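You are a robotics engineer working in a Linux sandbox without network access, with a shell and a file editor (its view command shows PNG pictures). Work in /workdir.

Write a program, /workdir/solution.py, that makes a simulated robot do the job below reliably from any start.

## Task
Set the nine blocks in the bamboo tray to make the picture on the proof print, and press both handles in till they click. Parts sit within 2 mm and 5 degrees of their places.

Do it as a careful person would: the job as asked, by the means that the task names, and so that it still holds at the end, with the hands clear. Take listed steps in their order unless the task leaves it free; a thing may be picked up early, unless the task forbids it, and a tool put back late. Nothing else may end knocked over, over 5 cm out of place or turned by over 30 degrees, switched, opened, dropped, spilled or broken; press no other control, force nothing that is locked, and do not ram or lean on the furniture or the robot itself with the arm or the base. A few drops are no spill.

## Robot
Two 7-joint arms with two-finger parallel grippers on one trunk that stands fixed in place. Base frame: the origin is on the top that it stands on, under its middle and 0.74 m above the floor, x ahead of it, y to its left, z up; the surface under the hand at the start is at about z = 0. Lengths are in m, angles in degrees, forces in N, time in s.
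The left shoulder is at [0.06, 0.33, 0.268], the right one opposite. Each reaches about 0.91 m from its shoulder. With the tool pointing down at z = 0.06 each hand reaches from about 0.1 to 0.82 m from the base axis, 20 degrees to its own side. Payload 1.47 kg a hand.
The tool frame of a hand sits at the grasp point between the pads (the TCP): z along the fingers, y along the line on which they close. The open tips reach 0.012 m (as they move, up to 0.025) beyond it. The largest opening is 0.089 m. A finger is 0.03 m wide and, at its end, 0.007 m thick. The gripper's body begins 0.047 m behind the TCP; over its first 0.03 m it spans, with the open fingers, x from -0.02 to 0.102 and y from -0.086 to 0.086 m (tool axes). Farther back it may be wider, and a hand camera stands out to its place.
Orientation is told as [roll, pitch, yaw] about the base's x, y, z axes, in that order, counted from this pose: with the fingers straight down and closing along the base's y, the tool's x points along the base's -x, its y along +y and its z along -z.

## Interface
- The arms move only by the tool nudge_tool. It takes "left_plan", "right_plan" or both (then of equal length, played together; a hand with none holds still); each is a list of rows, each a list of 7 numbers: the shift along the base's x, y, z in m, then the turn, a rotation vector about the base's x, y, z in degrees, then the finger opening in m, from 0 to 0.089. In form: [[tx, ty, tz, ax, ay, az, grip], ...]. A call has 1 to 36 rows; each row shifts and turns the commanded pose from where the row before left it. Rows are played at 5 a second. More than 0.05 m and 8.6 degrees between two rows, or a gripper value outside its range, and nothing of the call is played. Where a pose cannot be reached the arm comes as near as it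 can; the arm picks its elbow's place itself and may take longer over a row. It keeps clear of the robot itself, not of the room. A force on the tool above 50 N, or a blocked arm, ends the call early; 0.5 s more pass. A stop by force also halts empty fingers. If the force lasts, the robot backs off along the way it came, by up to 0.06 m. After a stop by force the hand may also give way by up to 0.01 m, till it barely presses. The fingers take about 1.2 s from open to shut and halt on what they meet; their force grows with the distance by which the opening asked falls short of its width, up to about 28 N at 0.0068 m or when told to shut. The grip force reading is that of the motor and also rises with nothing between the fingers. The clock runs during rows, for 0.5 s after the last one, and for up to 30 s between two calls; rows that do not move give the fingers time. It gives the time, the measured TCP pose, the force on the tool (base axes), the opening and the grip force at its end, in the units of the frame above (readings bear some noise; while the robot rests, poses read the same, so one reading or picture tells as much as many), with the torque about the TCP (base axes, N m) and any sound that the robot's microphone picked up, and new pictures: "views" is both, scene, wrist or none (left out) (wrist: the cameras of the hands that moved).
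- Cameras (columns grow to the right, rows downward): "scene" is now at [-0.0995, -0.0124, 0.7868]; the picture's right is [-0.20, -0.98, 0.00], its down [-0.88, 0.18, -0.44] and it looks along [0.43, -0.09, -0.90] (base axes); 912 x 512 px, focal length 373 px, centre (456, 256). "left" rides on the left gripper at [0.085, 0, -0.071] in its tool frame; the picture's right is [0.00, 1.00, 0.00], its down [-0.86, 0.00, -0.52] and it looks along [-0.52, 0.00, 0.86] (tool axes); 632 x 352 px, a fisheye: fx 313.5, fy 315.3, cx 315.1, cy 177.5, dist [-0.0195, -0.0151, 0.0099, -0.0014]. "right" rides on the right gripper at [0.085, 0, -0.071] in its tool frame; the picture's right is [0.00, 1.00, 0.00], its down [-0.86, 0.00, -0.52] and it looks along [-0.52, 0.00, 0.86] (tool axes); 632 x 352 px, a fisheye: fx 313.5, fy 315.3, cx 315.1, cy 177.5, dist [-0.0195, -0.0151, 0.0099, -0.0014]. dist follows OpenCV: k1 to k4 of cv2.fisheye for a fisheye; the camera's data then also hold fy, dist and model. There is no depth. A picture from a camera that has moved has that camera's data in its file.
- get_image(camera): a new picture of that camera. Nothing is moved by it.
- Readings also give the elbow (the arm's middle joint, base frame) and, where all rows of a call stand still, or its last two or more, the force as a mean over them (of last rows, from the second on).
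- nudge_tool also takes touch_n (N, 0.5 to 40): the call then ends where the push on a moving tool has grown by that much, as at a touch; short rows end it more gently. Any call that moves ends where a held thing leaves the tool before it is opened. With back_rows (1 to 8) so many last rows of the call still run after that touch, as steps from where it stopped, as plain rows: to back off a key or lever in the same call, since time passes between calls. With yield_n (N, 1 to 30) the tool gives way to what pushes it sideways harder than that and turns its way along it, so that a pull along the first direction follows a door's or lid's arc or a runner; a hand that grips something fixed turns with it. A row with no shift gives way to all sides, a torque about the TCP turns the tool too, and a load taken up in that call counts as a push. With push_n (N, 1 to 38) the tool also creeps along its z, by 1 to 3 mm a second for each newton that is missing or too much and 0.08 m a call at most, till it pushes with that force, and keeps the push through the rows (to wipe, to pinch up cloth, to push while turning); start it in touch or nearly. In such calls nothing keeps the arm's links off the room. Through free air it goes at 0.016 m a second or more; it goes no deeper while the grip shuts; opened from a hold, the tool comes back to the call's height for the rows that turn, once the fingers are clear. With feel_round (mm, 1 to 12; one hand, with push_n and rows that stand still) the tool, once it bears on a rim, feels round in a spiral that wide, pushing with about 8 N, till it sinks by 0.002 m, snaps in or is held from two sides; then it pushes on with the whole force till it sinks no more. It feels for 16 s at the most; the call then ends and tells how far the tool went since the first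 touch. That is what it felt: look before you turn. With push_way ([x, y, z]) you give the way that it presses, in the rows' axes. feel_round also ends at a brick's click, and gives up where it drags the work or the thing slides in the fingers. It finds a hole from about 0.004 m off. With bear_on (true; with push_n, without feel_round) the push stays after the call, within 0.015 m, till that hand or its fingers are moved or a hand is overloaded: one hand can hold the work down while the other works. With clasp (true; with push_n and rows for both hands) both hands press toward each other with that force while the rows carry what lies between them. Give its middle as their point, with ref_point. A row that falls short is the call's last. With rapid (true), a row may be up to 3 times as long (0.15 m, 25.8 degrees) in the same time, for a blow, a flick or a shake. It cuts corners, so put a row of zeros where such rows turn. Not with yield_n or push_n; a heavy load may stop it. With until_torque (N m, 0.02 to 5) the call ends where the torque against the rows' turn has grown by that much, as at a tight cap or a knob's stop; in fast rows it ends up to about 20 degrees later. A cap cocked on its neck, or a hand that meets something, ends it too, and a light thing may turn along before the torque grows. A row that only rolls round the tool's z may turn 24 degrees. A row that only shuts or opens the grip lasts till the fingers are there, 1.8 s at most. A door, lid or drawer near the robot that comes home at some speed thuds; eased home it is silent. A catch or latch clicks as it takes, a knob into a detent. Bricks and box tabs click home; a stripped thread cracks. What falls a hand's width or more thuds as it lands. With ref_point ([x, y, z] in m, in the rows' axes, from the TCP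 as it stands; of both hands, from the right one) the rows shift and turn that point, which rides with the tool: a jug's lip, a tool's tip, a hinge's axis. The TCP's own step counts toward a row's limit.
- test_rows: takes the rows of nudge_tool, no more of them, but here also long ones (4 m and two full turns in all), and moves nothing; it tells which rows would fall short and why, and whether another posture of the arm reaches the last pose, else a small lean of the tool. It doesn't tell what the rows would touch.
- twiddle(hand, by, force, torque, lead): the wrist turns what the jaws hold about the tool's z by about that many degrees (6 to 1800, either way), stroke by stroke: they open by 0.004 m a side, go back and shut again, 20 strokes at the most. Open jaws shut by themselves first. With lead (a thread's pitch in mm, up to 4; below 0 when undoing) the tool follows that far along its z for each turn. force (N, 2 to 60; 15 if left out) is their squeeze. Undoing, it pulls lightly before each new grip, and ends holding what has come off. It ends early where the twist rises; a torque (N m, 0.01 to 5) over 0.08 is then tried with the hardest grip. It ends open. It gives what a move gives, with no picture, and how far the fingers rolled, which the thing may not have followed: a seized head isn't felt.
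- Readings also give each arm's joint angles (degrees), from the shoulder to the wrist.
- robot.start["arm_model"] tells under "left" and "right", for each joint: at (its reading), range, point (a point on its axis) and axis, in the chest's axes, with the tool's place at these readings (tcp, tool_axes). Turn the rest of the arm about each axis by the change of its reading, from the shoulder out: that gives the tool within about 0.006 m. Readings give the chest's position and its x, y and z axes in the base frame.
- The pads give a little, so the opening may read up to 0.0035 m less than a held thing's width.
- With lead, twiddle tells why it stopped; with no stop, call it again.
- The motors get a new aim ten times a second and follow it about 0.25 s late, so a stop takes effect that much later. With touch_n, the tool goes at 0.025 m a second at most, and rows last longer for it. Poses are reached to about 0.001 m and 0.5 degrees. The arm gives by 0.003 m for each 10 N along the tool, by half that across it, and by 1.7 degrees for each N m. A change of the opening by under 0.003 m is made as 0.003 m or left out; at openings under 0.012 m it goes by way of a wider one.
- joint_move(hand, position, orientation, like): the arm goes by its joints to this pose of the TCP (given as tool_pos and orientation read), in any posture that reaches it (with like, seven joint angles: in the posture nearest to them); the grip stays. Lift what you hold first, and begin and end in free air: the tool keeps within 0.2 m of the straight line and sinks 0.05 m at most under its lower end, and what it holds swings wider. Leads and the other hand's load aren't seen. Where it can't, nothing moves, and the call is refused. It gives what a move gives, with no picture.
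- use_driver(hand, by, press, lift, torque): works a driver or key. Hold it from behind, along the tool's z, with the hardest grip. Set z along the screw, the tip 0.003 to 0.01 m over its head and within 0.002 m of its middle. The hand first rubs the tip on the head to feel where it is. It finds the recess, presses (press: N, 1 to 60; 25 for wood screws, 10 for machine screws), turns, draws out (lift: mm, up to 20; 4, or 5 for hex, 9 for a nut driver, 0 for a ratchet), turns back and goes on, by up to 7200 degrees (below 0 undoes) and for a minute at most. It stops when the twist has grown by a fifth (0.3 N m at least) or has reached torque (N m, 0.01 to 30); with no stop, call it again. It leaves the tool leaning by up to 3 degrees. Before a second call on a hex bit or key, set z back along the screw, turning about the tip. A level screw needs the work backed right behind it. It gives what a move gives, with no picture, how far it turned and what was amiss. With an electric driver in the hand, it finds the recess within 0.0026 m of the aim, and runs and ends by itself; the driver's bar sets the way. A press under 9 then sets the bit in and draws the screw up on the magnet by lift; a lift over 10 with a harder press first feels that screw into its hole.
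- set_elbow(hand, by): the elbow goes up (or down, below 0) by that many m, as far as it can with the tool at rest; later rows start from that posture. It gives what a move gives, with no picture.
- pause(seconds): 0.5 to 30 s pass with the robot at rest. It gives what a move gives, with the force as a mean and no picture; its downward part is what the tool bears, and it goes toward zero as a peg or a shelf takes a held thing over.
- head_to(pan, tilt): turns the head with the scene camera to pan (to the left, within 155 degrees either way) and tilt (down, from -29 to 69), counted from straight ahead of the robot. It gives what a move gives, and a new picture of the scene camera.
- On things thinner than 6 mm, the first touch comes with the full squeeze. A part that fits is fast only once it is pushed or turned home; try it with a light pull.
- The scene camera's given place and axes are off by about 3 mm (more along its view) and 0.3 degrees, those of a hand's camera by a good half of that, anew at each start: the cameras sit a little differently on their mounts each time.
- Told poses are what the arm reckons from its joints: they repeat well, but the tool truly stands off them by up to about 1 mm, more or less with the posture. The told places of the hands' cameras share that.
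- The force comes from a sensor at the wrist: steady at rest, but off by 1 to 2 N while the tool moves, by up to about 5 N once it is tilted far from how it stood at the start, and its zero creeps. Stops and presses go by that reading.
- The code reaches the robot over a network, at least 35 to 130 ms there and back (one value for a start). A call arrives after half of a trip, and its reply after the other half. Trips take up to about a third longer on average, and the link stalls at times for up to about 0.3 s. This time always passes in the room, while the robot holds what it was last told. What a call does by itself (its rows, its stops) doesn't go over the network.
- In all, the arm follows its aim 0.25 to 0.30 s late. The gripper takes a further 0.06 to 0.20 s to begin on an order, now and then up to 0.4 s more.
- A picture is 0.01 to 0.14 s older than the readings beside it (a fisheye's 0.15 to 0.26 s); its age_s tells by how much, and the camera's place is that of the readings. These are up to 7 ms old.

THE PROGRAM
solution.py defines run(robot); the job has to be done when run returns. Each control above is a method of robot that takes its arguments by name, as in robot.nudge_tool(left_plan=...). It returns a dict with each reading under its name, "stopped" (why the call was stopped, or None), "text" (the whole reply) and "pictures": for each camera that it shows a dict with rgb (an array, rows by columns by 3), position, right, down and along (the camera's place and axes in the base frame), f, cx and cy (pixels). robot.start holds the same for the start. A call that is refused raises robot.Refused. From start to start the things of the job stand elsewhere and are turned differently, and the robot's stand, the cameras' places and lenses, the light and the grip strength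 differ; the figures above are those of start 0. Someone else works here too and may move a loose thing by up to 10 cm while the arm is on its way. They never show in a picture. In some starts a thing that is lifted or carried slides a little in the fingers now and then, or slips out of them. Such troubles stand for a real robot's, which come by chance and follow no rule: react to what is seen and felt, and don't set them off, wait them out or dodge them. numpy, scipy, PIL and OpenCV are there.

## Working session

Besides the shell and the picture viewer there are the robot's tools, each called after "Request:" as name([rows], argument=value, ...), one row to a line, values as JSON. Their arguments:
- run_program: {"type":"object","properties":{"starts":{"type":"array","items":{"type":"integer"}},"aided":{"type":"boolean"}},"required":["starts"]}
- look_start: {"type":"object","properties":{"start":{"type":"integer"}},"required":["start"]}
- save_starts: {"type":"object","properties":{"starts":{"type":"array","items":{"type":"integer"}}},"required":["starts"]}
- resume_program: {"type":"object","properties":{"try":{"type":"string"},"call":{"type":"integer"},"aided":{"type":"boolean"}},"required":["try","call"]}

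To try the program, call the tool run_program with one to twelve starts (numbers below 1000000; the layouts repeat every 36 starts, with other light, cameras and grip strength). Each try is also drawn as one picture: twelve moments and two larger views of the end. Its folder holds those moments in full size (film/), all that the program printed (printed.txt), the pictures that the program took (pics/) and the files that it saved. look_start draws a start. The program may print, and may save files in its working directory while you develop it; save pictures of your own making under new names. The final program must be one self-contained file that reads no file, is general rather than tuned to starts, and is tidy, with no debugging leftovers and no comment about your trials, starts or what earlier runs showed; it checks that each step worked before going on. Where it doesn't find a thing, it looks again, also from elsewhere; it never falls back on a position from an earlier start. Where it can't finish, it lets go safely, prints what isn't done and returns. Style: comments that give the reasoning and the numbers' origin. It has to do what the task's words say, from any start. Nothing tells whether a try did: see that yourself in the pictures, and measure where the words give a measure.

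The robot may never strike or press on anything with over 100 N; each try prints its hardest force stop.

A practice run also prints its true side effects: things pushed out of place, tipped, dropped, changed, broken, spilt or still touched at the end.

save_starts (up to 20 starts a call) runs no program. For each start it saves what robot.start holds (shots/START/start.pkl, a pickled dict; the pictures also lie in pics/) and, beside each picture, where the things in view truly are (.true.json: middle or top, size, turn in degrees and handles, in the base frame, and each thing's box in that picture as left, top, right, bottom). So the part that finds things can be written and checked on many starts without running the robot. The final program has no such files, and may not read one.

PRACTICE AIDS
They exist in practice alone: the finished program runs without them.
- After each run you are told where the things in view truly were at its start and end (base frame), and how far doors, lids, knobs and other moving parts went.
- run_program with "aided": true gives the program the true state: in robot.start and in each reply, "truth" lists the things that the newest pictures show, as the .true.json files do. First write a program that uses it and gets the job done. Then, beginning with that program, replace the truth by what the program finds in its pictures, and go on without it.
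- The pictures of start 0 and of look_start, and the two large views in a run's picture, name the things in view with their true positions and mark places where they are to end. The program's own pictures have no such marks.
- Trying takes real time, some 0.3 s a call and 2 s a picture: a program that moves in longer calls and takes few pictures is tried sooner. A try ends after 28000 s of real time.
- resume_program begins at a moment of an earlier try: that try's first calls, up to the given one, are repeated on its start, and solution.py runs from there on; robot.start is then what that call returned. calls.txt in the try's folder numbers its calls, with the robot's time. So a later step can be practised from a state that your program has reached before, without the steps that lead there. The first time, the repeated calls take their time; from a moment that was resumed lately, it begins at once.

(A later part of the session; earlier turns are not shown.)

```bash
cd /workdir && cat src/p3_motion.py
```

```text
# ------------------------------------------------------------------------------------------
# Moving the arms
# ------------------------------------------------------------------------------------------
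OPEN = .089
CEILING_OF_PARTS = .068      # a handle that is seated in the tray, the tallest part, ends at 0.064
CRUISE = .085                # the lowest point of hand and load at the ends of a long move
ARM_GAP, FINGER_GAP = .010, .0015      # kept round the ball outlines, and at the tips in a grasp
JOINT_WEIGHTS = np.array([1, 1, .7, .7, .4, .4, .3])     # about how far each joint moves things


def ways(a, b, loaded):
    """The cost of going from each of the postures a to each of b. To bend the wrist the other
    way tips the hand by some 45 degrees, from where a load that slips falls badly."""
    a, b = np.atleast_2d(a, b)
    return cdist(a * JOINT_WEIGHTS, b * JOINT_WEIGHTS) + (350 if loaded else 40) * (a[:, 5:6] * b[:, 5] < 0)


class Trouble(Exception):
    """A step didn't work out; the caller looks again and tries anew."""


class Slip(Exception):
    """The load has left the fingers, so whatever was being done with it is over."""


class Arm(Kinematics):
    def __init__(self, side, start):
        super().__init__(side, start)
        self.side, self.outward = side, np.sign(self.shoulder[1])
        self.opening, self.load = OPEN, None         # the opening asked, and the part held
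        self.read(start)
        self.aim = self.tool
        self.waypoints = self.spread_postures()

    def read(self, reply):
        angles = Rotation.from_euler('xyz', reply[self.side + '_orientation'], degrees=True)
        self.tool = pose(reply[self.side + '_tool_pos'], angles.as_matrix() @ DOWN)
        self.q = np.array(reply[self.side + '_joint angles'])
        self.width = reply[self.side + '_grip_width']
        self.force = np.array(reply[self.side + '_ft_force'])
        if self.load:
            self.load.pose = self.tool @ self.load.in_hand

    def unload(self):
        part, self.load = self.load, None
        part.in_hand, part.blur = None, np.inf
        return part

    def spread_postures(self, count=500):
        """Postures with the hand pointing about down over the work area, to route through."""
        rng, found = np.random.default_rng(0), []
        while len(found) < count:
            place = rng.uniform((.1, -.2, .12), (.5, .55, rng.choice((.16, .42)))) * (1, self.outward, 1)
            q = self.solve(varied(flat(*place, rng.uniform(0, 360)) @ pose(R=DOWN),
                                  np.r_[0, 0, 0, rng.normal(0, .15, 3)]), 12)
            q = q[self.slack(q) > 10]
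            found += list(rng.permutation(q)[:2])
        return np.array(found)

    def hand_balls(self, width=None):
        """Gripper and load in the tool's frame; with a width, the bare gripper at that opening."""
        balls = [BODY_BALLS, finger_balls(self.width if width is None else width)]
        if self.load and width is None:
            balls.append(moved_balls(self.load.in_hand, self.load.outline))
        return np.vstack(balls)

    def solids(self, spare=0.):
        """The whole arm as an obstacle, its links made thicker by spare."""
        hand = self.hand_balls()
        return Solids(moved_boxes(self.tool, finger_boxes(self.width)), np.vstack(
            [self.arm_balls(self.q)[0][0] + (0, 0, 0, spare), moved_balls(self.tool, hand[hand[:, 3] > 0])]))

    def own_gap(self, links, hand):
        """Distance of the wrist and the hand from this arm's own column and upper arm."""
        outer = np.concatenate([links[:, -len(LINK_BALLS[-1]):], hand[:, hand[0, :, 3] > 0]], 1)
        upper = links[:, :len(LINK_BALLS[0]) + len(LINK_BALLS[1])]
        between = np.linalg.norm(outer[:, :, None, :3] - upper[:, None, :, :3], axis=-1)
        return np.minimum((between - outer[:, :, None, 3] - upper[:, None, :, 3]).min((1, 2)),
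                          Solids(balls=self.column_balls()).gap(np.concatenate([outer, hand], 1)))

    def links_gap(self, links, hand, solids):
        """How far the links keep from the solids, from the arm itself and over all the parts."""
        return np.min([solids.gap(links), self.own_gap(links, hand),
                       (links[..., 2] - links[..., 3]).min(1) - CEILING_OF_PARTS], 0)

    def strain(self, q):
        """A cost for postures that joint_move tends to refuse or to alter: the elbow folded up,
        stuck out to either side, or low."""
        elbow = self.links(q)[2][:, :3, 3] - self.shoulder
        return (6 * np.maximum(q[:, 3] - 150, 0) + 1500 * np.maximum(np.abs(elbow[:, 1]) - .18, 0)
                + .6 * np.maximum(np.abs(q[:, 1]) - 50, 0) ** 2)

    def postures(self, T, solids, hand):
        """The postures that reach T with the links clear, and how awkward each one is."""
        q = self.solve(T, 4)
        q = q[self.slack(q) > 5]
        if not len(q):
            return q, np.zeros(0)
        gap = self.links_gap(self.arm_balls(q)[0], np.broadcast_to(moved_balls(T, hand), (len(q), *hand.shape)), solids)
        # The controller shifts the elbow a little during rows: so room to spare counts, and
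        # so does distance from the joint limits, a stretched elbow and a straight wrist.
        room = np.min([self.slack(q), q[:, 3] - 20, np.abs(q[:, 5]) - 10], 0)
        cost = 3 * np.maximum(25 - room, 0) + 2000 * np.maximum(.05 - gap, 0) + self.strain(q)
        return q[gap > ARM_GAP], cost[gap > ARM_GAP]

    def approach(self, poses, solids, hand):
        """Like postures, for the first pose, if the arm can go on from it to the others."""
        q, cost = self.postures(poses[-1], solids, hand)
        for T in poses[-2::-1]:
            if not len(q):
                break
            before, own = self.postures(T, solids, hand)
            jump = cdist(before, q, 'chebyshev')
            onward = np.where(jump < 25, cost, np.inf).min(1, initial=np.inf)
            q, cost = before[onward < np.inf], np.maximum(own, onward)[onward < np.inf]
        return q, cost

    def effort(self, q, cost):
        """The cost of the best of some postures, with the way there."""
        return np.min(cost + ways(self.q, q, self.load), initial=np.inf)

    def route(self, goals, cost, solids):
        """Postures from here to the best goal, joined by clear straight lines in joint space.
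        Lines are checked only once they lie on the shortest route."""
        hand = self.hand_balls()

        def spare(q):
            links, tool = self.arm_balls(q)
            balls = moved_balls(tool, hand)
            lowest = (balls[..., 2] - balls[..., 3]).min(1)
            gap = np.minimum(self.links_gap(links, balls, solids), solids.gap(balls))
            return np.minimum(gap - ARM_GAP, lowest - CEILING_OF_PARTS), lowest

        best = np.argsort(cost + ways(self.q, goals, self.load)[0])
        best = best[np.unique(np.round(goals[best] / 25), axis=0, return_index=True)[1]]
        nodes = np.vstack([self.q, goals[best], self.waypoints])
        room, lowest = spare(nodes)
        ends = np.arange(1, 1 + len(best))
        # Each stop costs a little, and with a load a high one costs more: what slips falls less far.
        toll = 10 + self.strain(nodes) / 2 + (600 * np.maximum(lowest - .12, 0) if self.load else 0)
        length = ways(nodes, nodes, self.load) + toll[:, None]
        length[:, 1 + len(best):][:, room[1 + len(best):] < 0] = np.inf
        clear = set()
        for _ in range(150):
            far, before = dijkstra(length, indices=0, return_predecessors=True)
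            path = [ends[np.argmin(far[ends] + cost[best])]]
            if far[path[0]] == np.inf:
                break
            while path[0]:
                path.insert(0, before[path[0]])
            for a, b in zip(path, path[1:]):
                if (a, b) not in clear:
                    steps = int(np.abs((nodes[b] - nodes[a]) * JOINT_WEIGHTS).sum() / 2.5) + 2
                    room_on_line, height = spare(np.linspace(nodes[a], nodes[b], steps))
                    too_high = self.load and height.max() > max(lowest[a], lowest[b]) + .06
                    # An end that is already tight may be left, or reached, by a line no tighter.
                    if too_high or room_on_line.min() < min(0, room[a], room[b]) - .001:
                        length[a, b] = np.inf
                        break
                    clear.add((a, b))
            else:
                return nodes[path]
        raise Trouble(f'no clear way for the {self.side} arm')


class Mover:
    """The robot's calls, with the readings kept."""

    def __init__(self, robot):
        self.robot = robot
        self.arms = self.left, self.right = Arm('left', robot.start), Arm('right', robot.start)
        self.clicks, self.time = 0, 0.

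    def other(self, arm):
        return self.right if arm is self.left else self.left

    def call(self, control, **arguments):
        try:
            reply = getattr(self.robot, control)(**arguments)
        except self.robot.Refused as refusal:
            raise Trouble(f'{control} was refused: {refusal}')
        for arm in self.arms:
            arm.read(reply)
            # Rows count from the commanded pose; after a stop that is no longer where they led.
            off, turned = apart(arm.aim, arm.tool)
            if reply['stopped'] or off > .003 or turned > 2:
                arm.aim = arm.tool
        self.time = reply['time']
        self.clicks += len(re.findall('heard:.*(snap|click)', reply['text']))
        for arm in self.arms:
            if arm.load and (arm.width < arm.load.width - .005 or 'held thing left' in str(reply['stopped'])):
                part = arm.unload()
                part.missing = True
                raise Slip(f'the {part.name} slipped out of the fingers')
        return reply

    def swing(self, arm, route):
        """Follow a route. joint_move picks its own way, so it is given short pieces, and none
        that tips a load by the 30 degrees that it refuses."""
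        for a, b in zip(route, route[1:]):
            pointing = arm.links(np.linspace(a, b, 21))[-1][:, :3, 2]
            tipping = 20 * np.degrees(np.linalg.norm(np.diff(pointing, axis=0), axis=1).max()) if arm.load else 0
            stops = np.linspace(a, b, int(max(np.abs((b - a) * JOINT_WEIGHTS).max() / 35, tipping / 26)) + 2)
            for since, q in zip(stops, stops[1:]):
                if stopped := self.turn_joints(arm, since, q)['stopped']:
                    self.turn_joints(arm, arm.q, since)      # away from what it met, the way it came
                    raise Trouble(f'the {arm.side} arm was stopped on its way: {stopped}')
                T = arm.links(q)[-1][0]
                off, turned = apart(arm.tool, T)
                if off > .005 or turned > 3 or np.abs(arm.q - q).max() > 30:
                    raise Trouble(f'the {arm.side} arm did not come out as planned')
                arm.aim = T

    def turn_joints(self, arm, since, q):
        """From one posture to the next. Where joint_move refuses that, it is played as rows."""
        path = arm.links(np.linspace(since, q, 31)[1:])[-1]
        angles = Rotation.from_matrix(path[-1, :3, :3] @ DOWN).as_euler('xyz', degrees=True)
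        try:
            return self.call('joint_move', hand=arm.side, position=path[-1, :3, 3].tolist(),
                             orientation=angles.tolist(), like=q.tolist())
        except Trouble:
            return self.play(arm, path)

    def play(self, arm, poses, **options):
        """One row to each of the poses. Rows are played to 0.1 mm, so they are rounded here,
        and each makes up for the rounding of the one before."""
        rows = []
        for T in poses:
            d = difference(arm.aim, T)
            shift, spin = np.round(d[:3], 4), np.round(np.degrees(d[3:]), 1)
            arm.aim = varied(arm.aim, np.r_[shift, np.radians(spin)])
            rows.append([*shift.tolist(), *spin.tolist(), arm.opening])
        return self.call('nudge_tool', **{arm.side + '_plan': rows}, **options)

    def line(self, arm, T, step=.02, opening=None, **options):
        """Move the tool straight to T, in rows of about that step."""
        arm.opening = arm.opening if opening is None else opening
        way, turned = apart(arm.aim, T)
        shares = np.linspace(0, 1, min(int(max(way / step, turned / 6)), 35) + 2)[1:]
        return self.play(arm, [varied(arm.aim, s * difference(arm.aim, T)) for s in shares], **options)

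    def grip(self, arm, opening):
        return self.line(arm, arm.aim, opening=opening)

    def steer(self, arm, T, step=.02, **options):
        """Like line, but make up for how far the tool stands off its aim, some 0.5 mm. That
        stays the same for as long as the joints keep turning the same way."""
        return self.line(arm, varied(T, difference(arm.tool, arm.aim)), step, **options)
```

```bash
cd /workdir && cat src/p4_scene.py
```

```text
# ------------------------------------------------------------------------------------------
# Keeping track of what lies where
# ------------------------------------------------------------------------------------------
MOUNT = pose(CAMERA_AT, CAMERA_AXES)
TABLE = Solids([(pose((0, 0, -.5)), np.array([2, 2, .5]))])
# The floors of pockets and holes, the ribs between the pockets, and the rims.
TRAY_SUPPORTS = [(pose((x, y, top - .005)), np.array([dx, dy, .005])) for x, y, top, dx, dy in (
    (0, 0, -POCKET_DEPTH, .09, .09), (0, 0, -LOOSE_DEPTH, .12, .09), *(box for s in (-1, 1) for box in (
        (s * PITCH / 2, 0, 0, .0045, .09), (0, s * PITCH / 2, 0, .09, .0045), (0, s * .091, 0, .12, .0055),
        (s * .0925, 0, 0, .007, .09), (s * HOLE_X, 0, 0, .013, .028))))]
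PARKED = np.array([.27, .36, .40])       # of the left hand: high, and over its own side
# Patches of the table that together take in all that the hands can reach, from right to left.
PATCHES = [(.30, -.33), (.45, -.45), (.08, -.17), (.33, -.05), (.30, .22), (.08, .15), (.42, .36)]
MORE_PATCHES = [(.15, -.52), (.52, -.20), (.15, 0), (.50, .10), (.15, .45), (-.05, -.17), (-.05, .17)]


class Scene(Mover):
    def __init__(self, robot):
        super().__init__(robot)
        self.print, self.tray, self.board = Print(), make_tray(), make_board()
        self.tiles, self.handles, self.back = {}, [Handle(1), Handle(2)], Back()
        self.table = lattice((0, .5), (-.56, .56))       # the arms start over this much, so it is free
        self.walls, self.setbacks, self.chance = Solids(), [], np.random.default_rng(0)
        pictures = robot.start['pictures']
        self.gains = {arm: white_balance(pictures[arm.side]['rgb']) for arm in self.arms}
        self.offsets = {arm: mount_error(View(pictures[arm.side]), arm.tool) for arm in self.arms}
        self.views = {}
        for arm in self.arms:
            self.take_in(arm, pictures[arm.side])

    @property
    def blocks(self):
        return [self.tiles[place] for place in sorted(self.tiles)]

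    @property
    def things(self):
        return [self.print, self.tray, self.board, *self.blocks, *self.handles, self.back]

    # -- what is in the way ---------------------------------------------------------------
    def parts(self, *but):
        return sum((thing.solids() for thing in self.things if thing.pose is not None and thing not in but), Solids())

    def screens(self, but=None):
        """What may hide a thing. The tray is taken smaller, so that it doesn't hide what touches
        it; what hides the tray from within is its own cargo."""
        return sum((thing.solids(-.004 * (thing is self.tray)) for thing in self.things if not thing.missing
                    and thing not in (but, self.board) and (thing.seat is None or but is not self.tray)), Solids())

    def supports(self, but=None):
        """What things rest on, drawn in by the error of its place, and clear of the pegs' holes."""
        boxes = []
        if not self.board.missing:
            holder, board = self.board.solids().boxes
            boxes += [(holder[0], HOLDER - (.003, .026, 0)), (holder[0] @ pose(-PEG_LENGTH * Z), HOLDER),
                      (board[0], BOARD - (.003, .003, 0))]
        if not self.tray.missing:
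            boxes += moved_boxes(self.tray.pose, TRAY_SUPPORTS)
            boxes += [(block.pose, BLOCK - (.003, .003, 0)) for block in self.blocks
                      if block.seat is not None and block is not but]
        return TABLE + Solids(boxes)

    def room(self, arm, other_parked=False):
        """All that stands higher than the parts, the other arm included. The robot keeps some
        35 mm between its arms of its own accord, so a planned way has to as well."""
        other = self.other(arm)
        room = TABLE + self.walls + MAST + Solids(balls=other.column_balls())
        if self.print.pose is not None:
            room += self.print.solids(.005)
        if other_parked and not self.parked(other):
            return room + Solids(balls=[*PARKED * (1, other.outward, 1) + .14 * Z, .13])
        return room + other.solids(.035 - ARM_GAP) + (other.load.solids() if other.load else Solids())

    def own_screens(self, arm, T):
        """The parts of the robot that can block a camera's sight, with its tool at T."""
        linkage = finger_balls(arm.width)
        return MAST + Solids(moved_boxes(T, [(at, half + .002) for at, half in finger_boxes(arm.width)]), np.vstack(
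            [moved_balls(T, linkage[linkage[:, 3] > 0]), self.left.column_balls(), self.right.column_balls()]))

    # -- pictures -------------------------------------------------------------------------
    def snap(self, arm):
        """A picture from where the hand is. It is up to 0.26 s old, hence the pause."""
        self.call('pause', seconds=.5)
        return self.take_in(arm, self.robot.get_image(camera=arm.side)['pictures'][arm.side])

    def take_in(self, arm, picture):
        view = self.views[arm] = View(picture, self.gains[arm], self.offsets[arm], self.own_screens(arm, arm.tool)
                                      + self.other(arm).solids() + Solids(balls=arm.arm_balls(arm.q)[0][0]))
        self.study(view)
        if view.eye[2] > .25:
            self.note_walls(view)
        return view

    def study(self, view):
        """Check all that should be in the picture, and search it for all that is missing."""
        top = functools.cache(lambda: TopView(view, .022, self.print.solids() if not self.print.missing else Solids()))
        for thing in (self.print, self.tray, self.board):
            if not self.follow(thing, view):
                self.choose(thing, view, thing.guesses(view, top()), .008)
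        if self.board.missing:       # the parts' distance is told by what they lie on
            return
        lost = [block for block in self.blocks if not self.follow(block, view)]
        patches = painted_patches(view, top(), self.back, self.supports()) if lost else []
        for block, guesses in block_guesses(view, patches, lost).items():
            self.choose(block, view, guesses, .005)
        wanted = any(block.missing for block in lost) or self.back.in_hand is not None
        if not (wanted and self.follow(self.back, view)):
            self.back.pose, self.back.missing = None, True
            self.choose(self.back, view, self.back.guesses(view, patches) if wanted else [], .005)
        for handle in [handle for handle in self.handles if not self.follow(handle, view)]:
            self.choose(handle, view, handle.guesses(view, top()), .005)

    def follow(self, thing, view):
        """Fit a thing anew where it was; False if it has to be searched for."""
        if thing.seat is not None:
            thing.pose = self.tray.pose @ thing.seat
        if thing.seat is not None or thing.in_hand is not None:
            return True
        if thing.pose is None:
            return False
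        if view.pixel(thing.pose[:3, 3]) > FAR or not view.frames(apply(thing.pose, thing.outline[:, :3])).any():
            return not thing.missing
        T, quality, shown = thing.check(thing.pose, view, self.screens(thing), self.supports(), .004)
        if quality > thing.kept:
            self.accept(thing, T, view)
        elif thing in (self.print, self.board):      # they are kept clear of till they show elsewhere
            return shown < .4
        elif shown > .4 if thing is self.tray else shown > .8 and view.blur(T[:3, 3]) < SHARP:
            thing.missing = True
        return not thing.missing

    def choose(self, thing, view, guesses, reach):
        """Take the best of the guesses, if it is good and no part like it is known to be there."""
        rivals = self.blocks if thing is self.back else self.handles if thing in self.handles else []
        taken = view.project(np.reshape([apply(other.pose, other.heart) for other in rivals
                                         if other is not thing and not other.missing], (-1, 3)))

        def free(point):
            return (np.linalg.norm(taken - view.project(point), axis=1) * view.pixel(point) > .01).all()

        found = [thing.check(T, view, self.screens(thing), self.supports(), reach) for T in guesses]
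        found = [(quality, T) for T, quality, shown in found if quality > thing.sure and shown > .25
                 and (view.pixel(T[:3, 3]) < FAR or thing is self.print) and free(apply(T, thing.heart))]
        if found:
            self.accept(thing, max(found, key=lambda entry: entry[0])[1], view)

    def accept(self, thing, T, view):
        """Take the pose over, unless it only repeats one from a much nearer view."""
        if thing is self.tray:
            # It looks the same both ways round: keep to one, at first the one that has the
            # picture's top away from the robot.
            upward = X if thing.pose is None else thing.pose[:3, 1]
            T = T if T[:3, 1] @ upward >= 0 else T @ turn(Z, 180)
        if thing is self.board:
            T = levelled(T, HOLDER_TOP)
        blur = view.pixel(T[:3, 3]) if thing in (self.print, self.tray, self.board) else view.blur(T[:3, 3])
        if blur < max(1.3 * thing.blur, .0009) or apart(T, thing.pose)[0] > 7 * blur:
            thing.pose, thing.blur = T, blur
        thing.missing, thing.seen_in = False, view

    def cut_tiles(self, view):
        """Learn each block's looks from its tile, where that is seen whole."""
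        T, quality, _ = self.print.check(self.print.pose, view, Solids(), None, .004)
        for row, column in set(itertools.product(range(3), repeat=2)) - set(self.tiles):
            points = apply(T, face_points(48, TILE / 2) + ((column - 1) * TILE, (1 - row) * TILE, 0))
            if quality > self.print.kept and view.sees(points.reshape(-1, 3)).all():
                self.tiles[row, column] = Block(row, column, view.sample(points))

    def note_walls(self, view):
        """Walls stand at the table's edges. So the arms keep over what has been seen to be
        table, within its nearest straight bounds to the right, ahead and to the left. They keep
        short of those, since joint_move may stray from a planned way, the elbows most of all."""
        top = TopView(view, 0, self.screens())
        wood = (np.linalg.norm(chroma(blurred(top.rgb, 1)) - WOOD, axis=-1) < .08) & (top.seen > 0)
        wood = cv2.erode(np.uint8(wood), np.ones((5, 5)), borderValue=0) > 0
        self.table = cv2.convexHull(np.float32(np.vstack([self.table, top.points[wood][:, :2]])))[:, 0]
        self.walls = Solids()
        for side, short in ((-90, .09), (0, .05), (90, .09)):
            ways = [flat(.25, .3 * np.sign(side), 0, side + angle) for angle in range(-15, 16)]
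            extents = [((self.table - way[:2, 3]) @ way[:2, 0]).max() for way in ways]
            self.walls += Solids([(ways[np.argmin(extents)] @ pose((min(extents) - short + .5) * X), np.array([.5, 2, 2]))])

    # -- getting about --------------------------------------------------------------------
    def shun(self, arm, T):
        """A cost for poses like those at which something went wrong before."""
        gaps = np.reshape([apart(T, where) for which, where in self.setbacks if which is arm], (-1, 2))
        return 400 * np.exp(-((gaps / (.03, 14)) ** 2).sum(1)).sum()

    def lowest(self, arm, T=None):
        balls = moved_balls(arm.tool if T is None else T, arm.hand_balls())
        return (balls[:, 2] - balls[:, 3]).min()

    def rise(self, arm):
        """Draw the hand back, the way that its fingers point, till it is clear of the other
        hand and over all the parts."""
        other = self.other(arm)
        beside = other.solids() + (other.load.solids() if other.load else Solids())
        if beside.gap(moved_balls(arm.tool, arm.hand_balls())) < ARM_GAP:
            self.line(arm, arm.aim @ pose(-.07 * Z), .01, touch_n=15)
        back = -arm.aim[:3, 2] if tilt(-arm.aim[:3, 2]) < 40 else Z
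        if self.lowest(arm) < CRUISE - .005:
            self.line(arm, shifted(arm.aim, back * (CRUISE - self.lowest(arm)) / back[2]), .012)

    def go(self, arm, *poses, onward=lambda q: 0):
        """Bring the tool to the first pose, in a posture from which it can go on to the others.
        onward gives what postures will cost after that."""
        self.rise(arm)
        try:
            for tries_left in (2, 1, 0):
                room = self.room(arm)
                q, cost = arm.approach(poses, room, arm.hand_balls())
                if not len(q):
                    raise Trouble(f'the {arm.side} arm has no posture for it')
                route = arm.route(q, cost + onward(q) + self.chance.uniform(0, 150 * (2 - tries_left), len(q)), room)
                if len(route) == 2 and np.abs(route[1] - route[0]).max() < 15:
                    self.line(arm, poses[0])
                    break
                try:
                    self.swing(arm, route)
                    break
                except Trouble:
                    if not tries_left:
                        raise
            if apart(arm.tool, poses[0])[0] > .005:
                raise Trouble(f'the {arm.side} arm fell short')
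        except Trouble:
            self.setbacks.append((arm, poses[0]))
            raise

    def parked(self, arm):
        return np.linalg.norm(arm.tool[:3, 3] - PARKED * (1, arm.outward, 1)) < .02

    def park(self, arm):
        place = PARKED * (1, arm.outward, 1)
        if not self.parked(arm):
            self.rise(arm)
            room, hand = self.room(arm), arm.hand_balls()
            self.go(arm, min((flat(*place, yaw) @ pose(R=DOWN) for yaw in range(0, 360, 45)),
                             key=lambda T: arm.effort(*arm.postures(T, room, hand)) + self.shun(arm, T)))

    def using(self, arm, point):
        """The cost of working there with this arm: the other one has to be parked, and a reach
        far across to its side is cramped."""
        return 80 * (not self.parked(self.other(arm))) + 800 * max(-arm.outward * point[1] - .05, 0)

    def aim_camera(self, points, distance, ways):
        """Bring a free hand to where its camera sees the points from one of the ways, and return
        its arm; None if there is no such place."""
        middle, options = points.mean(0), []
        for arm in [arm for arm in self.arms if not arm.load]:
            other = self.other(arm)
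            room, hand = self.room(arm, not other.load), arm.hand_balls()
            screens = self.print.solids(-.005) if not self.print.missing else Solids()
            screens += other.solids() if other.load else Solids()
            for way, roll in itertools.product(ways, range(0, 360, 45)):
                right = unit(np.cross(Y, way))
                # Aimed 8 degrees low, as the fingers fill the picture's lower part.
                camera = pose(middle + distance * way, np.c_[right, np.cross(right, way), -way])
                camera = camera @ turn(Z, roll) @ turn(X, -8)
                T = camera @ inv(MOUNT)
                if tilt(-T[:3, 2]) < 65 and room.gap(moved_balls(T, hand)) > .02 and self.lowest(arm, T) > CRUISE:
                    seen = self.views[arm].changed(pose=camera, blocked=self.own_screens(arm, T)).sees(points, screens)
                    options.append((arm.effort(*arm.postures(T, room, hand)) + 1200 * (1 - seen.mean())
                                    + self.shun(arm, T) + self.using(arm, middle), arm, T))
        for cost, arm, T in sorted(options, key=lambda option: option[0])[:12:4]:
            if cost < np.inf:
                try:
                    if not self.other(arm).load:
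                        self.park(self.other(arm))
                    self.go(arm, T)
                except Trouble:
                    continue
                return arm
        return None

    def look_at(self, points, distance, ways=None):
        """Straight from above the lamps glare off the blocks, so a view leans by 22 degrees."""
        ways = ways or [apply(turn(Z, angle + self.chance.uniform(0, 60)) @ turn(Y, 22), Z) for angle in range(0, 360, 60)]
        arm = self.aim_camera(points, distance, ways)
        return arm and self.snap(arm)

    def look_over(self, x, y, distance=.33):
        return self.look_at(lattice(*[(-.07, 0, .07)] * 2, [.02]) + (x, y, 0), distance)

    def read_print(self):
        """Find the print and learn its tiles. The hands first go up to where they pass over it."""
        for arm in self.arms:
            self.line(arm, shifted(arm.tool, (.38 - arm.tool[2, 3]) * Z), .04)
        for angle, arm in itertools.product((0, 40, -80), self.arms):
            if self.print.missing:
                self.line(arm, pose(arm.aim[:3, 3], turn(Z, angle)[:3, :3] @ arm.aim[:3, :3]))
                self.snap(arm)
        for lean in (0, 15, -15, 0):
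            if self.print.pose is not None and len(self.tiles) < 9:
                points = [((column - 1 + dx) * TILE, (1 - row + dy) * TILE, .002) for dx, dy in lattice(*[(-.6, .6)] * 2)
                          for row, column in set(itertools.product(range(3), repeat=2)) - set(self.tiles)]
                view = self.look_at(apply(self.print.pose, points), .34, [(self.print.pose @ turn(Y, lean))[:3, 2]])
                if view:
                    self.cut_tiles(view)
        if len(self.tiles) < 9:
            raise Trouble('the proof print could not be read')

    def survey(self):
        for x, y in PATCHES:
            self.look_over(x, y)

    def find(self, thing):
        """Look where it was, from far enough to take in 10 cm all round; then everywhere."""
        places = PATCHES + MORE_PATCHES
        if thing.pose is not None:
            last = thing.pose[:2, 3]
            places = [last, last] + sorted(places, key=lambda place: np.linalg.norm(place - last))
        for place in places:
            # A block may be the one that lies face down, which is found in the search for it.
            if thing.missing and thing is not self.back and (self.back.missing or thing not in self.blocks):
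                self.look_over(*place, .3)
        return not thing.missing
```

```bash
cd /workdir && sed -n 1,300p src/p5_task.py
```

```text
# ------------------------------------------------------------------------------------------
# The job
# ------------------------------------------------------------------------------------------
# at is the tool in the part's frame as the fingers close, held once the part has turned to fit them.
Grasp = collections.namedtuple('Grasp', 'cost at opening held')
Plan = collections.namedtuple('Plan', 'cost arm grasp')
USUAL_EFFORT = 150           # about what any move to a grasp costs
PASSING, DETOUR = 200, 1000  # the costs of a handover, and of laying a part down in between
TRIES = 8                    # for each part
TIME_LIMIT = 5400            # s; the job takes about 900
NO_POSTURES = np.zeros((0, 7)), np.zeros(0)
LEANS = (0, 12, -12, 24, -24)
# For a handover the two hands, each 30 mm wide, share the bar with 4 mm between them. The one
# that takes a lying handle has a finger between the posts, which are 66 mm apart.
GIVING, TAKING = .015, .019
POST_COST = 200
WHOLE_BAR = .0075            # how far the tips go past the bar's middle in a grasp from its top


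def pinch(frame, along, depth, lean, width):
    """The tool for a grasp from the frame's +z side, closing along its y. The tips go past the
    origin by depth, along counts toward the hand's camera, and a leaning tip is raised by as
    much as its corner dips."""
    return (frame @ pose((-along, 0, .0105 * np.sin(np.radians(abs(lean))) - depth))
            @ turn(Y, lean) @ pose(tip_reach(width) * Z, DOWN))


def bar_pinch(roll, yaw, along, depth, lean=0):
    """Across a handle's bar: from its top (roll 0), from a side or from the pegs' end."""
    return pinch(pose(BAR_AT) @ turn(Y, roll) @ turn(Z, yaw), along, depth, lean, Handle.width)


def block_pinch(frame, along=0, lean=0):
    """The tips are 5 mm over its foot, so that they stay 1 mm over the tray when it is seated."""
    return pinch(frame, along, .001, lean, Block.width)


def block_grasps():
    """Upright, wide open and in the middle where there is room."""
    for yaw, lean, along, opening in itertools.product(range(0, 360, 90), LEANS, (0, .008, -.008), (.060, .053)):
        at = block_pinch(turn(Z, yaw), along, lean)
        yield Grasp(8 * abs(lean) + 5000 * abs(along) + 40 * (opening < .058), at, opening, at)


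def handle_grasps():
    """A standing handle is taken round its whole bar. At one that lies the tips stay some 2.5 mm
    over the ground, or higher where the hand has to come in rolled about the bar."""
    standing = [(0, along, lean, WHOLE_BAR, 0) for along in (TAKING, 0) for lean in LEANS]
    lying = [(roll, along, lean, depth, askew) for roll in (90, -90, 180)
             for along, lean in [(GIVING, 0), (-GIVING, 0)] + [(0, lean) for lean in LEANS]
             for depth, askew in [(.0043, 0), *itertools.product((.0043, .0015), (13, -13))]]
    for (roll, along, lean, depth, askew), yaw, opening in itertools.product(standing + lying, (90, -90), (.030, .021)):
        cost = 8 * (abs(lean) + abs(askew)) + 5000 * (TAKING - abs(along)) + 40 * (opening < .025) + 100 * (depth < .004)
        at, held = (bar_pinch(angle, yaw, along, depth, lean) for angle in (roll + askew, roll))
        yield Grasp(cost, at, opening, held)
    # Where its bar lies against something, it is taken by a post, 4 mm clear of the bar.
    for y, roll, yaw, opening in itertools.product((-HOLE_Y, HOLE_Y), (90, -90), (0, 180), (.030, .021)):
        at = pinch(pose((0, y, -.010)) @ turn(Y, roll) @ turn(Z, yaw), 0, .0043, 0, Handle.width)
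        yield Grasp(POST_COST + 40 * (opening < .025), at, opening, at)


BLOCK_GRASPS, HANDLE_GRASPS = (sorted(grasps, key=lambda grasp: grasp.cost) for grasps in (block_grasps(), handle_grasps()))


def taking_grasp(part, in_hand):
    """Where the other hand can take a part from its top that is held from elsewhere, or None."""
    held = inv(in_hand)
    if isinstance(part, Back) and held[2, 2] < 0:
        return block_pinch(squared(held[:3, :3]) @ turn(Z, 90))
    if isinstance(part, Handle) and held[2, 2] > -.5 and abs(held[1, 2]) < .2 and abs(held[1, 3]) > GIVING / 2:
        return bar_pinch(0, 90 * np.sign(held[1, 3]), TAKING + max(GIVING - abs(held[1, 3]), 0), WHOLE_BAR)
    return None


class Job(Scene):
    # -- planning -------------------------------------------------------------------------
    def over(self, T, hand, back):
        """The pose from which the hand comes down on T, against the way back."""
        balls = moved_balls(T, hand)
        return shifted(T, back * max(CRUISE - (balls[:, 2] - balls[:, 3]).min(), 0) / back[2])

    def clearance(self, T, hand, back, solids):
        """The least gap round the hand on its last 7 cm to T; at the very end it may touch down."""
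        poses = np.array([shifted(T, back * way) for way in (.0015, .005, .01, .02, .035, .05, .07)])
        return solids.gap(moved_balls(poses, hand)).min()

    def access(self, arm, T, hand, back, *touched, gap=FINGER_GAP, alone=True):
        """The postures from which the arm can come down on T, and what each would cost. If it
        works alone, the other arm will be parked by then."""
        if tilt(-T[:3, 2]) < 55:
            room = self.room(arm, alone)
            near = self.clearance(T, hand, back, TABLE + self.parts(*touched))
            wide = self.clearance(T, hand, back, Solids(room.boxes[1:], np.vstack([room.balls, arm.column_balls()])))
            if near > gap and wide > .006:
                above = self.over(T, hand, back)
                q, cost = arm.approach([above, T], room, hand)
                return q, (cost + 1e5 * max(.004 - near, 0) + 1e4 * max(.025 - wide, 0)
                           + self.shun(arm, T) + self.shun(arm, above))
        return NO_POSTURES

    def grasp_access(self, arm, part, grasp, gap=FINGER_GAP):
        T, hand = part.pose @ grasp.at, arm.hand_balls(grasp.opening)
        # The tips reach 2.5 mm farther as they close, and must not brush over another part then.
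        if self.parts(part, self.tray, self.board).gap(moved_balls(T @ pose(.0025 * Z), hand[hand[:, 2] > hand[:, 2].max() - .003])) < gap:
            return NO_POSTURES
        return self.access(arm, T, hand, -T[:3, 2], part, gap=gap)

    def seat_access(self, arm, part, in_hand, seat):
        hand = np.vstack([arm.hand_balls(part.release), moved_balls(in_hand, part.outline)])
        return self.access(arm, self.tray.pose @ seat @ inv(in_hand), hand, Z, part, self.tray, self.board)

    def onward_costs(self, arm, part, in_hand, q):
        """What it will cost to seat the part once it is held like that, from each of the postures."""
        taken, costs = taking_grasp(part, in_hand), [np.full(len(q), DETOUR)]
        for seat in part.seats:
            if taken is None:
                ends, cost = self.seat_access(arm, part, in_hand, seat)
                costs.append((np.maximum(ways(q, ends, True) - USUAL_EFFORT, 0) + cost).min(1, initial=np.inf))
            else:
                cost = self.seat_access(self.other(arm), part, inv(taken), seat)[1]
                costs.append(np.full(len(q), PASSING + cost.min(initial=np.inf)))
        return np.min(costs, 0)

    def plan(self, part):
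        """The best arm and grasp. One that can't seat the part comes last: it only serves to
        lay the part down where there is more room."""
        best = Plan(np.inf, None, None)
        for grasp in HANDLE_GRASPS if part in self.handles else BLOCK_GRASPS:
            for arm in self.arms:
                least = grasp.cost + self.using(arm, part.pose[:3, 3]) + (0 if part.seats else DETOUR)
                if least + USUAL_EFFORT < best.cost:
                    q, cost = self.grasp_access(arm, part, grasp)
                    cost = least + np.maximum(cost + ways(arm.q, q, False)[0], USUAL_EFFORT)
                    if cost.min(initial=np.inf) < best.cost:
                        cost += self.onward_costs(arm, part, inv(grasp.held), q) if part.seats else 0
                        best = min(best, Plan(cost.min(), arm, grasp), key=lambda plan: plan.cost)
        return best

    # -- touching a part ------------------------------------------------------------------
    def finger_plan(self, part, arms, alone=True):
        """The best way to set the shut fingers on the middle of its top: cost, arm and tool pose."""
        top = apply(part.pose, part.heart) + (BLOCK[2] if part not in self.handles else BAR[0]) * Z
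        along = unit(part.pose[:3, 1] * (1, 1, 0))
        frame, options = pose(top, np.c_[np.cross(along, Z), along, Z]), []
        for arm, yaw, lean in itertools.product(arms, range(0, 360, 90), (0, 25, -25)):
            T = pinch(frame @ turn(Z, yaw), 0, 0, lean, 0)
            cost = arm.effort(*self.access(arm, T, arm.hand_balls(0), Z, part, alone=alone))
            options.append((cost + self.using(arm, top) + 20 * abs(lean), arm, T))
        return min(options, key=lambda option: option[0])

    def finger_on(self, part, arms, alone=True):
        """Set the shut fingers on it, lightly. Returns the arm, and how much too early it touched."""
        cost, arm, T = self.finger_plan(part, arms, alone)
        if cost == np.inf:
            raise Trouble(f'no finger can get at the {part.name}')
        if alone:
            self.park(self.other(arm))
        self.go(arm, self.over(T, arm.hand_balls(0), Z), T)
        self.grip(arm, 0)
        for height, step, force in ((.009, .015, 6), (-.006, .001, 3)):
            if self.line(arm, shifted(T, height * Z), step, touch_n=force)['stopped']:
                return arm, arm.tool[2, 3] - T[2, 3]
        self.setbacks.append((arm, T))
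        raise Trouble(f'the finger did not meet the {part.name}')

    def drag_free(self, part):
        """Where no grasp fits, a finger tip draws the part to the nearest place where one does."""
        start, others, options = part.pose, self.parts(part) + MAST, []
        outline = moved_balls(start, part.outline) + (0, 0, .005, 0)     # it may scrape over low edges
        for far, angle in lattice((.003, .02, .045), range(0, 360, 45)):
            way = apply(turn(Z, angle), far * X)
            if min(others.gap(outline + np.r_[share * way, 0]) for share in (.5, 1)) > min(others.gap(outline), 0) - .001:
                part.pose = shifted(start, way)
                options.append((self.plan(part).cost + 2000 * far, way))
        part.pose = start
        cost, way = min(options, key=lambda option: option[0], default=(np.inf, None))
        if cost == np.inf:
            raise Trouble(f'there is no room to take the {part.name}')
        arm, _ = self.finger_on(part, self.arms)
        self.line(arm, shifted(arm.aim, -.0015 * Z))         # some 3 N, for the friction
        self.line(arm, shifted(arm.aim, way), .003, touch_n=12)
        part.pose = shifted(start, way)
        self.rise(arm)

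    # -- taking a part --------------------------------------------------------------------
    def reach_for(self, part):
        """Go over the part, and down once two pictures on the way show it where it was planned."""
        for tries in range(5):
            if not self.find(part):
                raise Trouble(f'the {part.name} is nowhere to be seen')
            _, arm, grasp = self.plan(part)
            if arm is None:
                if tries % 2:        # after a second look
                    self.drag_free(part)
                part.missing, part.blur = True, np.inf
                continue
            T = part.pose @ grasp.at
            try:
                self.park(self.other(arm))
                self.go(arm, self.over(T, arm.hand_balls(grasp.opening), -T[:3, 2]), T,
                        onward=functools.partial(self.onward_costs, arm, part, inv(grasp.held)))
            except Trouble:
                continue
            self.grip(arm, grasp.opening)
            if self.sees_at(arm, part, grasp):
                self.line(arm, part.pose @ grasp.at @ pose(-.03 * Z), .012)
                if self.sees_at(arm, part, grasp):
                    return arm, grasp
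            self.rise(arm)
        raise Trouble(f'the hands could not get at the {part.name}')

    def sees_at(self, arm, part, grasp):
        planned = part.pose @ grasp.at
        if self.snap(arm) is not part.seen_in:
            self.setbacks.append((arm, planned))
            part.missing = True
            return False
        off, turned = apart(part.pose @ grasp.at, planned)
        return off < .02 and turned < 15 and len(self.grasp_access(arm, part, grasp, 0)[0]) > 0

    def close_on(self, arm, part, grasp):
        T = part.pose @ grasp.at
        self.line(arm, T @ pose(-.022 * Z))
        self.steer(arm, T, .003, touch_n=4)
        if apart(arm.tool, T)[0] > .003:
            self.setbacks.append((arm, T))
            raise Trouble(f'a finger landed on something beside the {part.name}')
        self.squeeze(arm, part)

    def squeeze(self, arm, part):
        """12 mm under its width gives the full grip, and shows at once when it is gone."""
        self.grip(arm, part.width - .012)
        if abs(arm.width - part.width) > .003:
            self.grip(arm, part.release)
            self.setbacks.append((arm, arm.tool))
            raise Trouble(f'the fingers missed the {part.name}')

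    def pick(self, part):
        arm, grasp = self.reach_for(part)
        self.close_on(arm, part, grasp)
        arm.load, part.in_hand = part, inv(grasp.held)
        self.line(arm, arm.aim @ pose(-.015 * Z), .005)
        self.rise(arm)
        return arm

    def fit_load(self, arm, *views):
        part = arm.load
        T, support = part.fit_held(part.pose, views, self.screens(part), arm.tool)
        if support < .4:
            raise Trouble(f'the {part.name} is not seen in the fingers')
        part.pose, part.in_hand = T, inv(arm.tool) @ T

    def meeting(self, giver, taken):
        """The giver's pose for a handover: the hands point toward each other, each from its own
        side, and as steeply down as their two grasps allow."""
        held, best = inv(giver.load.in_hand), (np.inf, None)
        across = unit(held[:3, 2] - taken[:3, 2])
        side = unit(np.cross(across, held[:3, 1]))
        frame = pose(R=[side, across, np.cross(side, across)])
        hands = [(arm, at, arm.hand_balls(), self.room(arm, True)) for arm, at in ((giver, held), (self.other(giver), taken))]
        for x, y, yaw, roll in lattice((.26, .32, .38), (-.1, 0, .1), (-25, 0, 25), range(0, 360, 45)):
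            H = flat(x, y, 0, yaw + 90 + 90 * giver.outward) @ turn(Y, roll) @ frame
            H = shifted(H, (CRUISE + .005 - min(self.lowest(arm, H @ at) for arm, at, _, _ in hands)) * Z)
            cost = 3000 * H[2, 3] + 20 * max(tilt(-(H @ at)[:3, 2]) for _, at, _, _ in hands)
            for arm, at, hand, room in hands:
                if cost + USUAL_EFFORT < best[0]:
                    T = H @ at
                    cost += arm.effort(*arm.approach([T @ pose(-.07 * Z), T], room, hand)) + self.shun(arm, T)
                    cost += 1e4 * max(.04 - self.clearance(T, hand, -T[:3, 2], room), 0)
                else:
                    cost = np.inf
            best = min(best, (cost, H @ held), key=lambda option: option[0])
        if best[1] is None:
            raise Trouble('there is no room for a handover')
        return best[1]

    def hand_over(self, giver):
        """A lying handle is taken from its side, a face-down block from its back, and with that
        grasp it can't be set down the right way up. So the other hand takes it by its top."""
        taker, part = self.other(giver), giver.load
        taken, opening = taking_grasp(part, part.in_hand), part.width + .016
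        T = self.meeting(giver, taken)
        self.go(giver, T, T @ pose(-.07 * Z))
        self.go(taker, part.pose @ taken @ pose(-.07 * Z), part.pose @ taken)
        self.grip(taker, opening)
        self.fit_load(giver, self.snap(taker))
        taken = taking_grasp(part, part.in_hand)
        if taken is None:
            raise Trouble(f'the {part.name} has shifted in the fingers')
        self.close_on(taker, part, Grasp(0, taken, opening, taken))
        giver.unload()
        taker.load, part.in_hand = part, inv(taken)
        self.grip(giver, opening)
        self.park(giver)
        return taker

    # -- setting it down ------------------------------------------------------------------
    def touch_down(self, arm, T, below):
        """Come down on T, in steps that take out the tool's offset, and on till it touches."""
        for height in (.007, .0045, .002):
```

```bash
cd /workdir && sed -n 300,600p src/p5_task.py
```

```text
        for height in (.007, .0045, .002):
            self.steer(arm, shifted(T, height * Z), .004, touch_n=6)
        self.steer(arm, shifted(T, -below * Z), .001, touch_n=3)

    def free_place(self, arm):
        """The tool's pose with the load 5 mm over a free part of the board, lying the way up
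        that it is nearest to."""
        part, options = arm.load, []
        upright = squared(DOWN @ part.in_hand[:3, :3])
        outline, others = moved_balls(upright, part.outline), self.parts(part, self.board)
        hand = np.vstack([arm.hand_balls(part.release), moved_balls(part.in_hand, part.outline)])
        for x, y, yaw in lattice(np.arange(-.57, -.05, .06), (-.05, 0, .05), range(0, 360, 60)):
            place = self.board.pose @ flat(x, y, BOARD_TOP - HOLDER_TOP - outline[:, 2].min() + .005, yaw)
            if others.gap(moved_balls(place, outline)) > .025:       # room for the fingers that take it up again
                T = place @ upright @ inv(part.in_hand)
                options.append((arm.effort(*self.access(arm, T, hand, Z, part)) + 1000 * abs(place[1, 3]), T))
        cost, T = min(options, key=lambda option: option[0], default=(np.inf, None))
        if cost == np.inf:
            raise Trouble(f'there is no room to lay the {part.name} down')
        return T

    def set_aside(self, arm):
        """Lay the load down in a free place, or else where the hand is."""
        for _ in range(3):
            with contextlib.suppress(Trouble):
                self.park(self.other(arm))
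                T = self.free_place(arm)
                self.go(arm, self.over(T, arm.hand_balls(), Z), T)
                break
        self.line(arm, shifted(arm.aim, -self.lowest(arm) * Z), .003, touch_n=3)
        self.grip(arm, arm.unload().release)

    def view_of_tray(self, arm):
        view = self.snap(arm)
        if view is not self.tray.seen_in:
            raise Trouble('the tray is not where it was')
        return view

    def sight_block(self, arm, height):
        """One picture of both block and tray, so that the camera's own errors drop out. The
        block's height over the tray tells how far along the line of sight it is."""
        block, view = arm.load, self.view_of_tray(arm)
        self.fit_load(arm, view)
        seen = apply(inv(self.tray.pose) @ block.pose, block.outline[:, :3])[:, 2].min()
        block.pose = pose(view.at_height(block.pose[:3, 3], block.pose[2, 3] + height - seen), block.pose[:3, :3])
        block.in_hand = inv(arm.tool) @ block.pose

    def bring_viewer(self, arm):
        """The hand's own camera looks along the bar; the other hand's is to look across it."""
        handle = arm.load
        points = apply(handle.pose, lattice([0], (-.052, -.04, .04, .052), (-.02, 0, .02)))
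        for distance, angles in ((.20, (0, 20, -20)), (.24, (0, 25, -25, 50, -50))):
            ways = [(handle.pose @ turn(Z, side + angle) @ turn(Y, lean))[:3, 2]
                    for side in (0, 180) for angle in angles for lean in (42, 52)]
            if self.aim_camera(points, distance, ways):
                break

    def both_views(self, arm):
        """Each picture is tied to the tray that it shows, so that the two arms' errors drop out."""
        side = self.snap(self.other(arm))
        tray, usable = self.tray.pose, side is self.tray.seen_in and not self.parked(self.other(arm))
        own = self.view_of_tray(arm)
        return [side.changed(pose=self.tray.pose @ inv(tray) @ side.pose), own] if usable else [own]

    def sight_handle(self, arm):
        views = self.both_views(arm)
        self.fit_load(arm, views[0])
        self.fit_load(arm, *views)

    def drops_in(self, arm, seat):
        """The pegs have 0.25 mm of play, but chamfered ends. Between fingers that are 2.5 mm
        loose on each side the handle can't topple, and finds the holes by its own weight."""
        in_hand, held, handle = arm.load.in_hand, arm.load.pose, arm.unload()
        self.grip(arm, handle.width + .005)
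        views, others = self.both_views(arm), self.screens(handle)
        dropped = self.tray.pose @ pose((PEG_LENGTH - LOOSE_DEPTH) * Z) @ seat
        if handle.support_at(dropped, views, others) > .8 * handle.support_at(held, views, others):
            handle.pose = dropped
            return True
        self.squeeze(arm, handle)
        arm.load, handle.in_hand, handle.missing = handle, in_hand, False
        return False

    def seat(self, arm):
        part = arm.load
        costs = [arm.effort(*self.seat_access(arm, part, part.in_hand, seat)) for seat in part.seats]
        if min(costs) == np.inf:
            raise Trouble(f'the {part.name} cannot be seated from this grasp')
        seat = part.seats[np.argmin(costs)]
        T = self.tray.pose @ seat @ inv(part.in_hand)
        self.go(arm, self.over(T, arm.hand_balls(), Z), T)
        view = self.view_of_tray(arm)
        if isinstance(part, Block):
            self.fit_load(arm, view)
        # It is first set on the rim, on purpose: that tells the tool's height when it is not in.
        on_rim = pose(part.depth * Z) @ seat
        T = self.tray.pose @ on_rim @ inv(part.in_hand) @ pose(.0025 * Y)
        self.line(arm, shifted(T, .012 * Z), .01, touch_n=6)
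        self.touch_down(arm, T, .007)
        rim = arm.tool[2, 3]
        if isinstance(part, Handle):
            self.bring_viewer(arm)
        # Should two tries at the sighted place fail, the next ones feel round it.
        for beside in .0007 * np.array([0 * X, 0 * X, X, -X, Y, -Y]):
            if isinstance(part, Block):
                self.sight_block(arm, arm.tool[2, 3] - rim)
            else:
                self.sight_handle(arm)
            self.report(arm, part, difference(part.pose, self.tray.pose @ on_rim), 0)
            T = self.tray.pose @ on_rim @ inv(part.in_hand) @ pose(beside)
            self.line(arm, shifted(arm.aim, (rim + .005 - arm.tool[2, 3]) * Z))
            self.touch_down(arm, T, part.depth + .003)
            sunk = arm.tool[2, 3] < rim - .6 * part.depth or isinstance(part, Handle) and self.drops_in(arm, seat)
            if sunk:
                break
            if arm.tool[2, 3] > rim + .6 * part.depth:       # it has slid down between the fingers
                rim = arm.tool[2, 3]
        if arm.load:
            arm.unload()
        self.grip(arm, part.release)
        self.line(arm, shifted(arm.aim, .03 * Z), .006)
        if not sunk:
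            raise Trouble(f'the {part.name} does not go in')
        return seat

    def report(self, *a):
        pass

    def hold_tray(self, arm, seat):
        """Where a handle juts out over the board's edge, pressing it would tip the tray. A finger
        that just touches a block at the far end prevents that."""
        if abs((inv(self.board.pose) @ self.tray.pose @ seat)[1, 3]) > BOARD[1]:
            far = [self.tiles[row, 0 if seat[0, 3] > 0 else 2] for row in range(3)]
            with contextlib.suppress(Trouble):
                self.finger_on(min(far, key=lambda block: self.finger_plan(block, [arm], False)[0]), [arm], False)

    def press(self, arm):
        """Press down till something clicks, with 42 N at most, and ease off again. The arm gives
        by 3 to 7 mm for each 10 N, and sideways too. A slanted push jams the pegs, so each step
        of 2 mm also takes back what the tool has strayed and what pushes it aside."""
        clicks, touch, idle, way = self.clicks, arm.tool[:3, 3], arm.force, 0 * Z
        while self.clicks == clicks and (arm.force - idle)[2] < 42 and arm.tool[2, 3] > touch[2] - .006:
            step = (touch - arm.tool[:3, 3] + .00015 * (arm.force - idle)) * (1, 1, 0) - .002 * Z
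            way += step
            if self.line(arm, shifted(arm.aim, step))['stopped'] or way[2] < -.04:
                break
        self.line(arm, shifted(arm.aim, .005 * Z - way), .004)
        return self.clicks > clicks

    def press_home(self, arm, handle, seat):
        """Press on the bar's middle with the shut fingers. A light touch first tells by its
        height that the pegs are in their holes."""
        top = self.tray.pose @ seat @ pose(BAR_AT + BAR[2] * Z)
        T = min((pinch(top @ turn(Z, yaw), 0, 0, 0, 0) for yaw in (90, -90)), key=lambda T: apart(T, arm.tool)[1])
        self.line(arm, shifted(T, .02 * Z), opening=0)
        self.grip(arm, 0)
        self.line(arm, shifted(T, -.005 * Z), .002, touch_n=3)
        if abs(arm.tool[2, 3] - T[2, 3]) > .004:
            raise Trouble(f'the {handle.name} is not in its holes')
        self.hold_tray(self.other(arm), seat)
        if not self.press(arm):
            raise Trouble(f'the {handle.name} does not click')

    def place(self, part):
        arm = self.pick(part)
        if taking_grasp(part, part.in_hand) is not None:
            arm = self.hand_over(arm)
        seat = self.seat(arm)
        if isinstance(part, Handle):
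            self.press_home(arm, part, seat)
        self.note_seat(part, seat)
        if isinstance(part, Block):
            self.confirm([part], self.snap(arm))
        self.rise(arm)

    def confirm(self, blocks, view=None):
        """A block is to be done again if none of four views shows it in its pocket, the right
        way round; glare can spoil any one of them."""
        for _ in range(4):
            if blocks and self.find(self.tray):
                view = view or self.look_at(np.vstack([apply(block.pose, block.outline[::9, :3]) for block in blocks]), .27)
                if view and view is self.tray.seen_in:
                    blocks = [block for block in blocks if not block.shows_at(block.pose, view)]
                view = None
        for block in blocks:
            self.note_seat(block, None)

    def turn_over(self):
        """Which block it is, and how it is turned, shows once it lies face up."""
        try:
            self.set_aside(self.hand_over(self.pick(self.back)))
            self.back.missing = True
        finally:
            for block in self.blocks:
                if block.missing and self.back.pose is not None:
                    block.pose = pose(self.back.pose[:3, 3])

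    def note_seat(self, part, seat):
        part.seat, part.missing = seat, seat is None
        part.pose = part.pose if seat is None else self.tray.pose @ seat
        self.tray.fill([thing for thing in self.things if thing.seat is not None])

    # -- the whole job --------------------------------------------------------------------
    def free_hands(self):
        for arm in sorted(self.arms, key=lambda arm: arm.load is not None):
            with contextlib.suppress(Slip):
                if arm.load:
                    self.set_aside(arm)
            if arm.width > arm.opening + .003:
                self.grip(arm, min(arm.width + .006, OPEN))
            self.rise(arm)

    def next_part(self, todo, failures):
        """From right to left, so that the arms change over once; awkward parts wait for more room."""
        if not self.back.missing and failures[self.back] < TRIES:
            return self.back
        ready = sorted((part for part in todo if not part.missing), key=lambda part: (failures[part], part.pose[1, 3]))
        cost = functools.cache(lambda part: self.plan(part).cost)
        return next((part for part in ready if cost(part) < 550), None) or min(
            ready, key=lambda part: min(cost(part), 3 * DETOUR) + DETOUR * failures[part], default=todo[0])

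    def set_all(self, parts):
        failures, sought = collections.Counter(), set()
        while todo := [part for part in parts if part.seat is None and failures[part] < TRIES]:
            if self.time > TIME_LIMIT:
                return
            # What is missing may lie in the way of the rest, so it is looked for first.
            sought |= {part for part in todo if part not in sought and not self.find(part)}
            if not (self.find(self.tray) or self.find(self.tray)):
                raise Trouble('the tray is nowhere to be seen')
            part = self.next_part(todo, failures)
            try:
                if part is self.back:
                    sought.clear()
                    failures[part] += 1
                    self.turn_over()
                else:
                    failures[part] += 4 if part.missing else 1
                    self.place(part)
            except Slip:
                self.free_hands()
            except Trouble:
                self.setbacks += [(arm, arm.tool) for arm in self.arms if not self.parked(arm)]
                self.free_hands()

    def inspect(self):
        """Look at the blocks, then feel for any that stands proud: on a rim its top is at least
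        2.5 mm higher, where the finger tips touch it."""
        self.confirm([block for block in self.blocks if block.seat is not None])
        if self.left_over(self.blocks):
            return
        # One hand feels them all, as the two arms' errors differ.
        arm = min(self.arms, key=lambda arm: sum(min(self.finger_plan(block, [arm])[0], DETOUR) for block in self.blocks))
        proud = {}
        for block in self.blocks:
            with contextlib.suppress(Trouble):
                proud[block] = self.finger_on(block, [arm])[1]
        self.rise(arm)
        self.report(None, None, None, proud)
        for block in proud:
            if proud[block] > np.median(list(proud.values())) + .0017:
                self.note_seat(block, None)

    def left_over(self, parts):
        return [part.name for part in parts if part.seat is None]

    def do(self):
        self.read_print()
        self.survey()
        if not self.find(self.board):
            raise Trouble('the board is nowhere to be seen')
        for _ in range(3):
            self.set_all(self.blocks)
            self.inspect()
            if not self.left_over(self.blocks):
                self.set_all(self.handles)
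                self.inspect()
                if not self.left_over(self.blocks + self.handles):
                    return
        raise Trouble('not in place: ' + ', '.join(self.left_over(self.blocks + self.handles)))


def run(robot):
    job = Job(robot)
    try:
        job.do()
        print('Done: the nine blocks make the picture, and both handles have clicked home.')
    except Trouble as trouble:
        print(f'Not done: {trouble}.')
    with contextlib.suppress(Trouble):
        job.free_hands()
        for arm in job.arms:
            job.park(arm)
```

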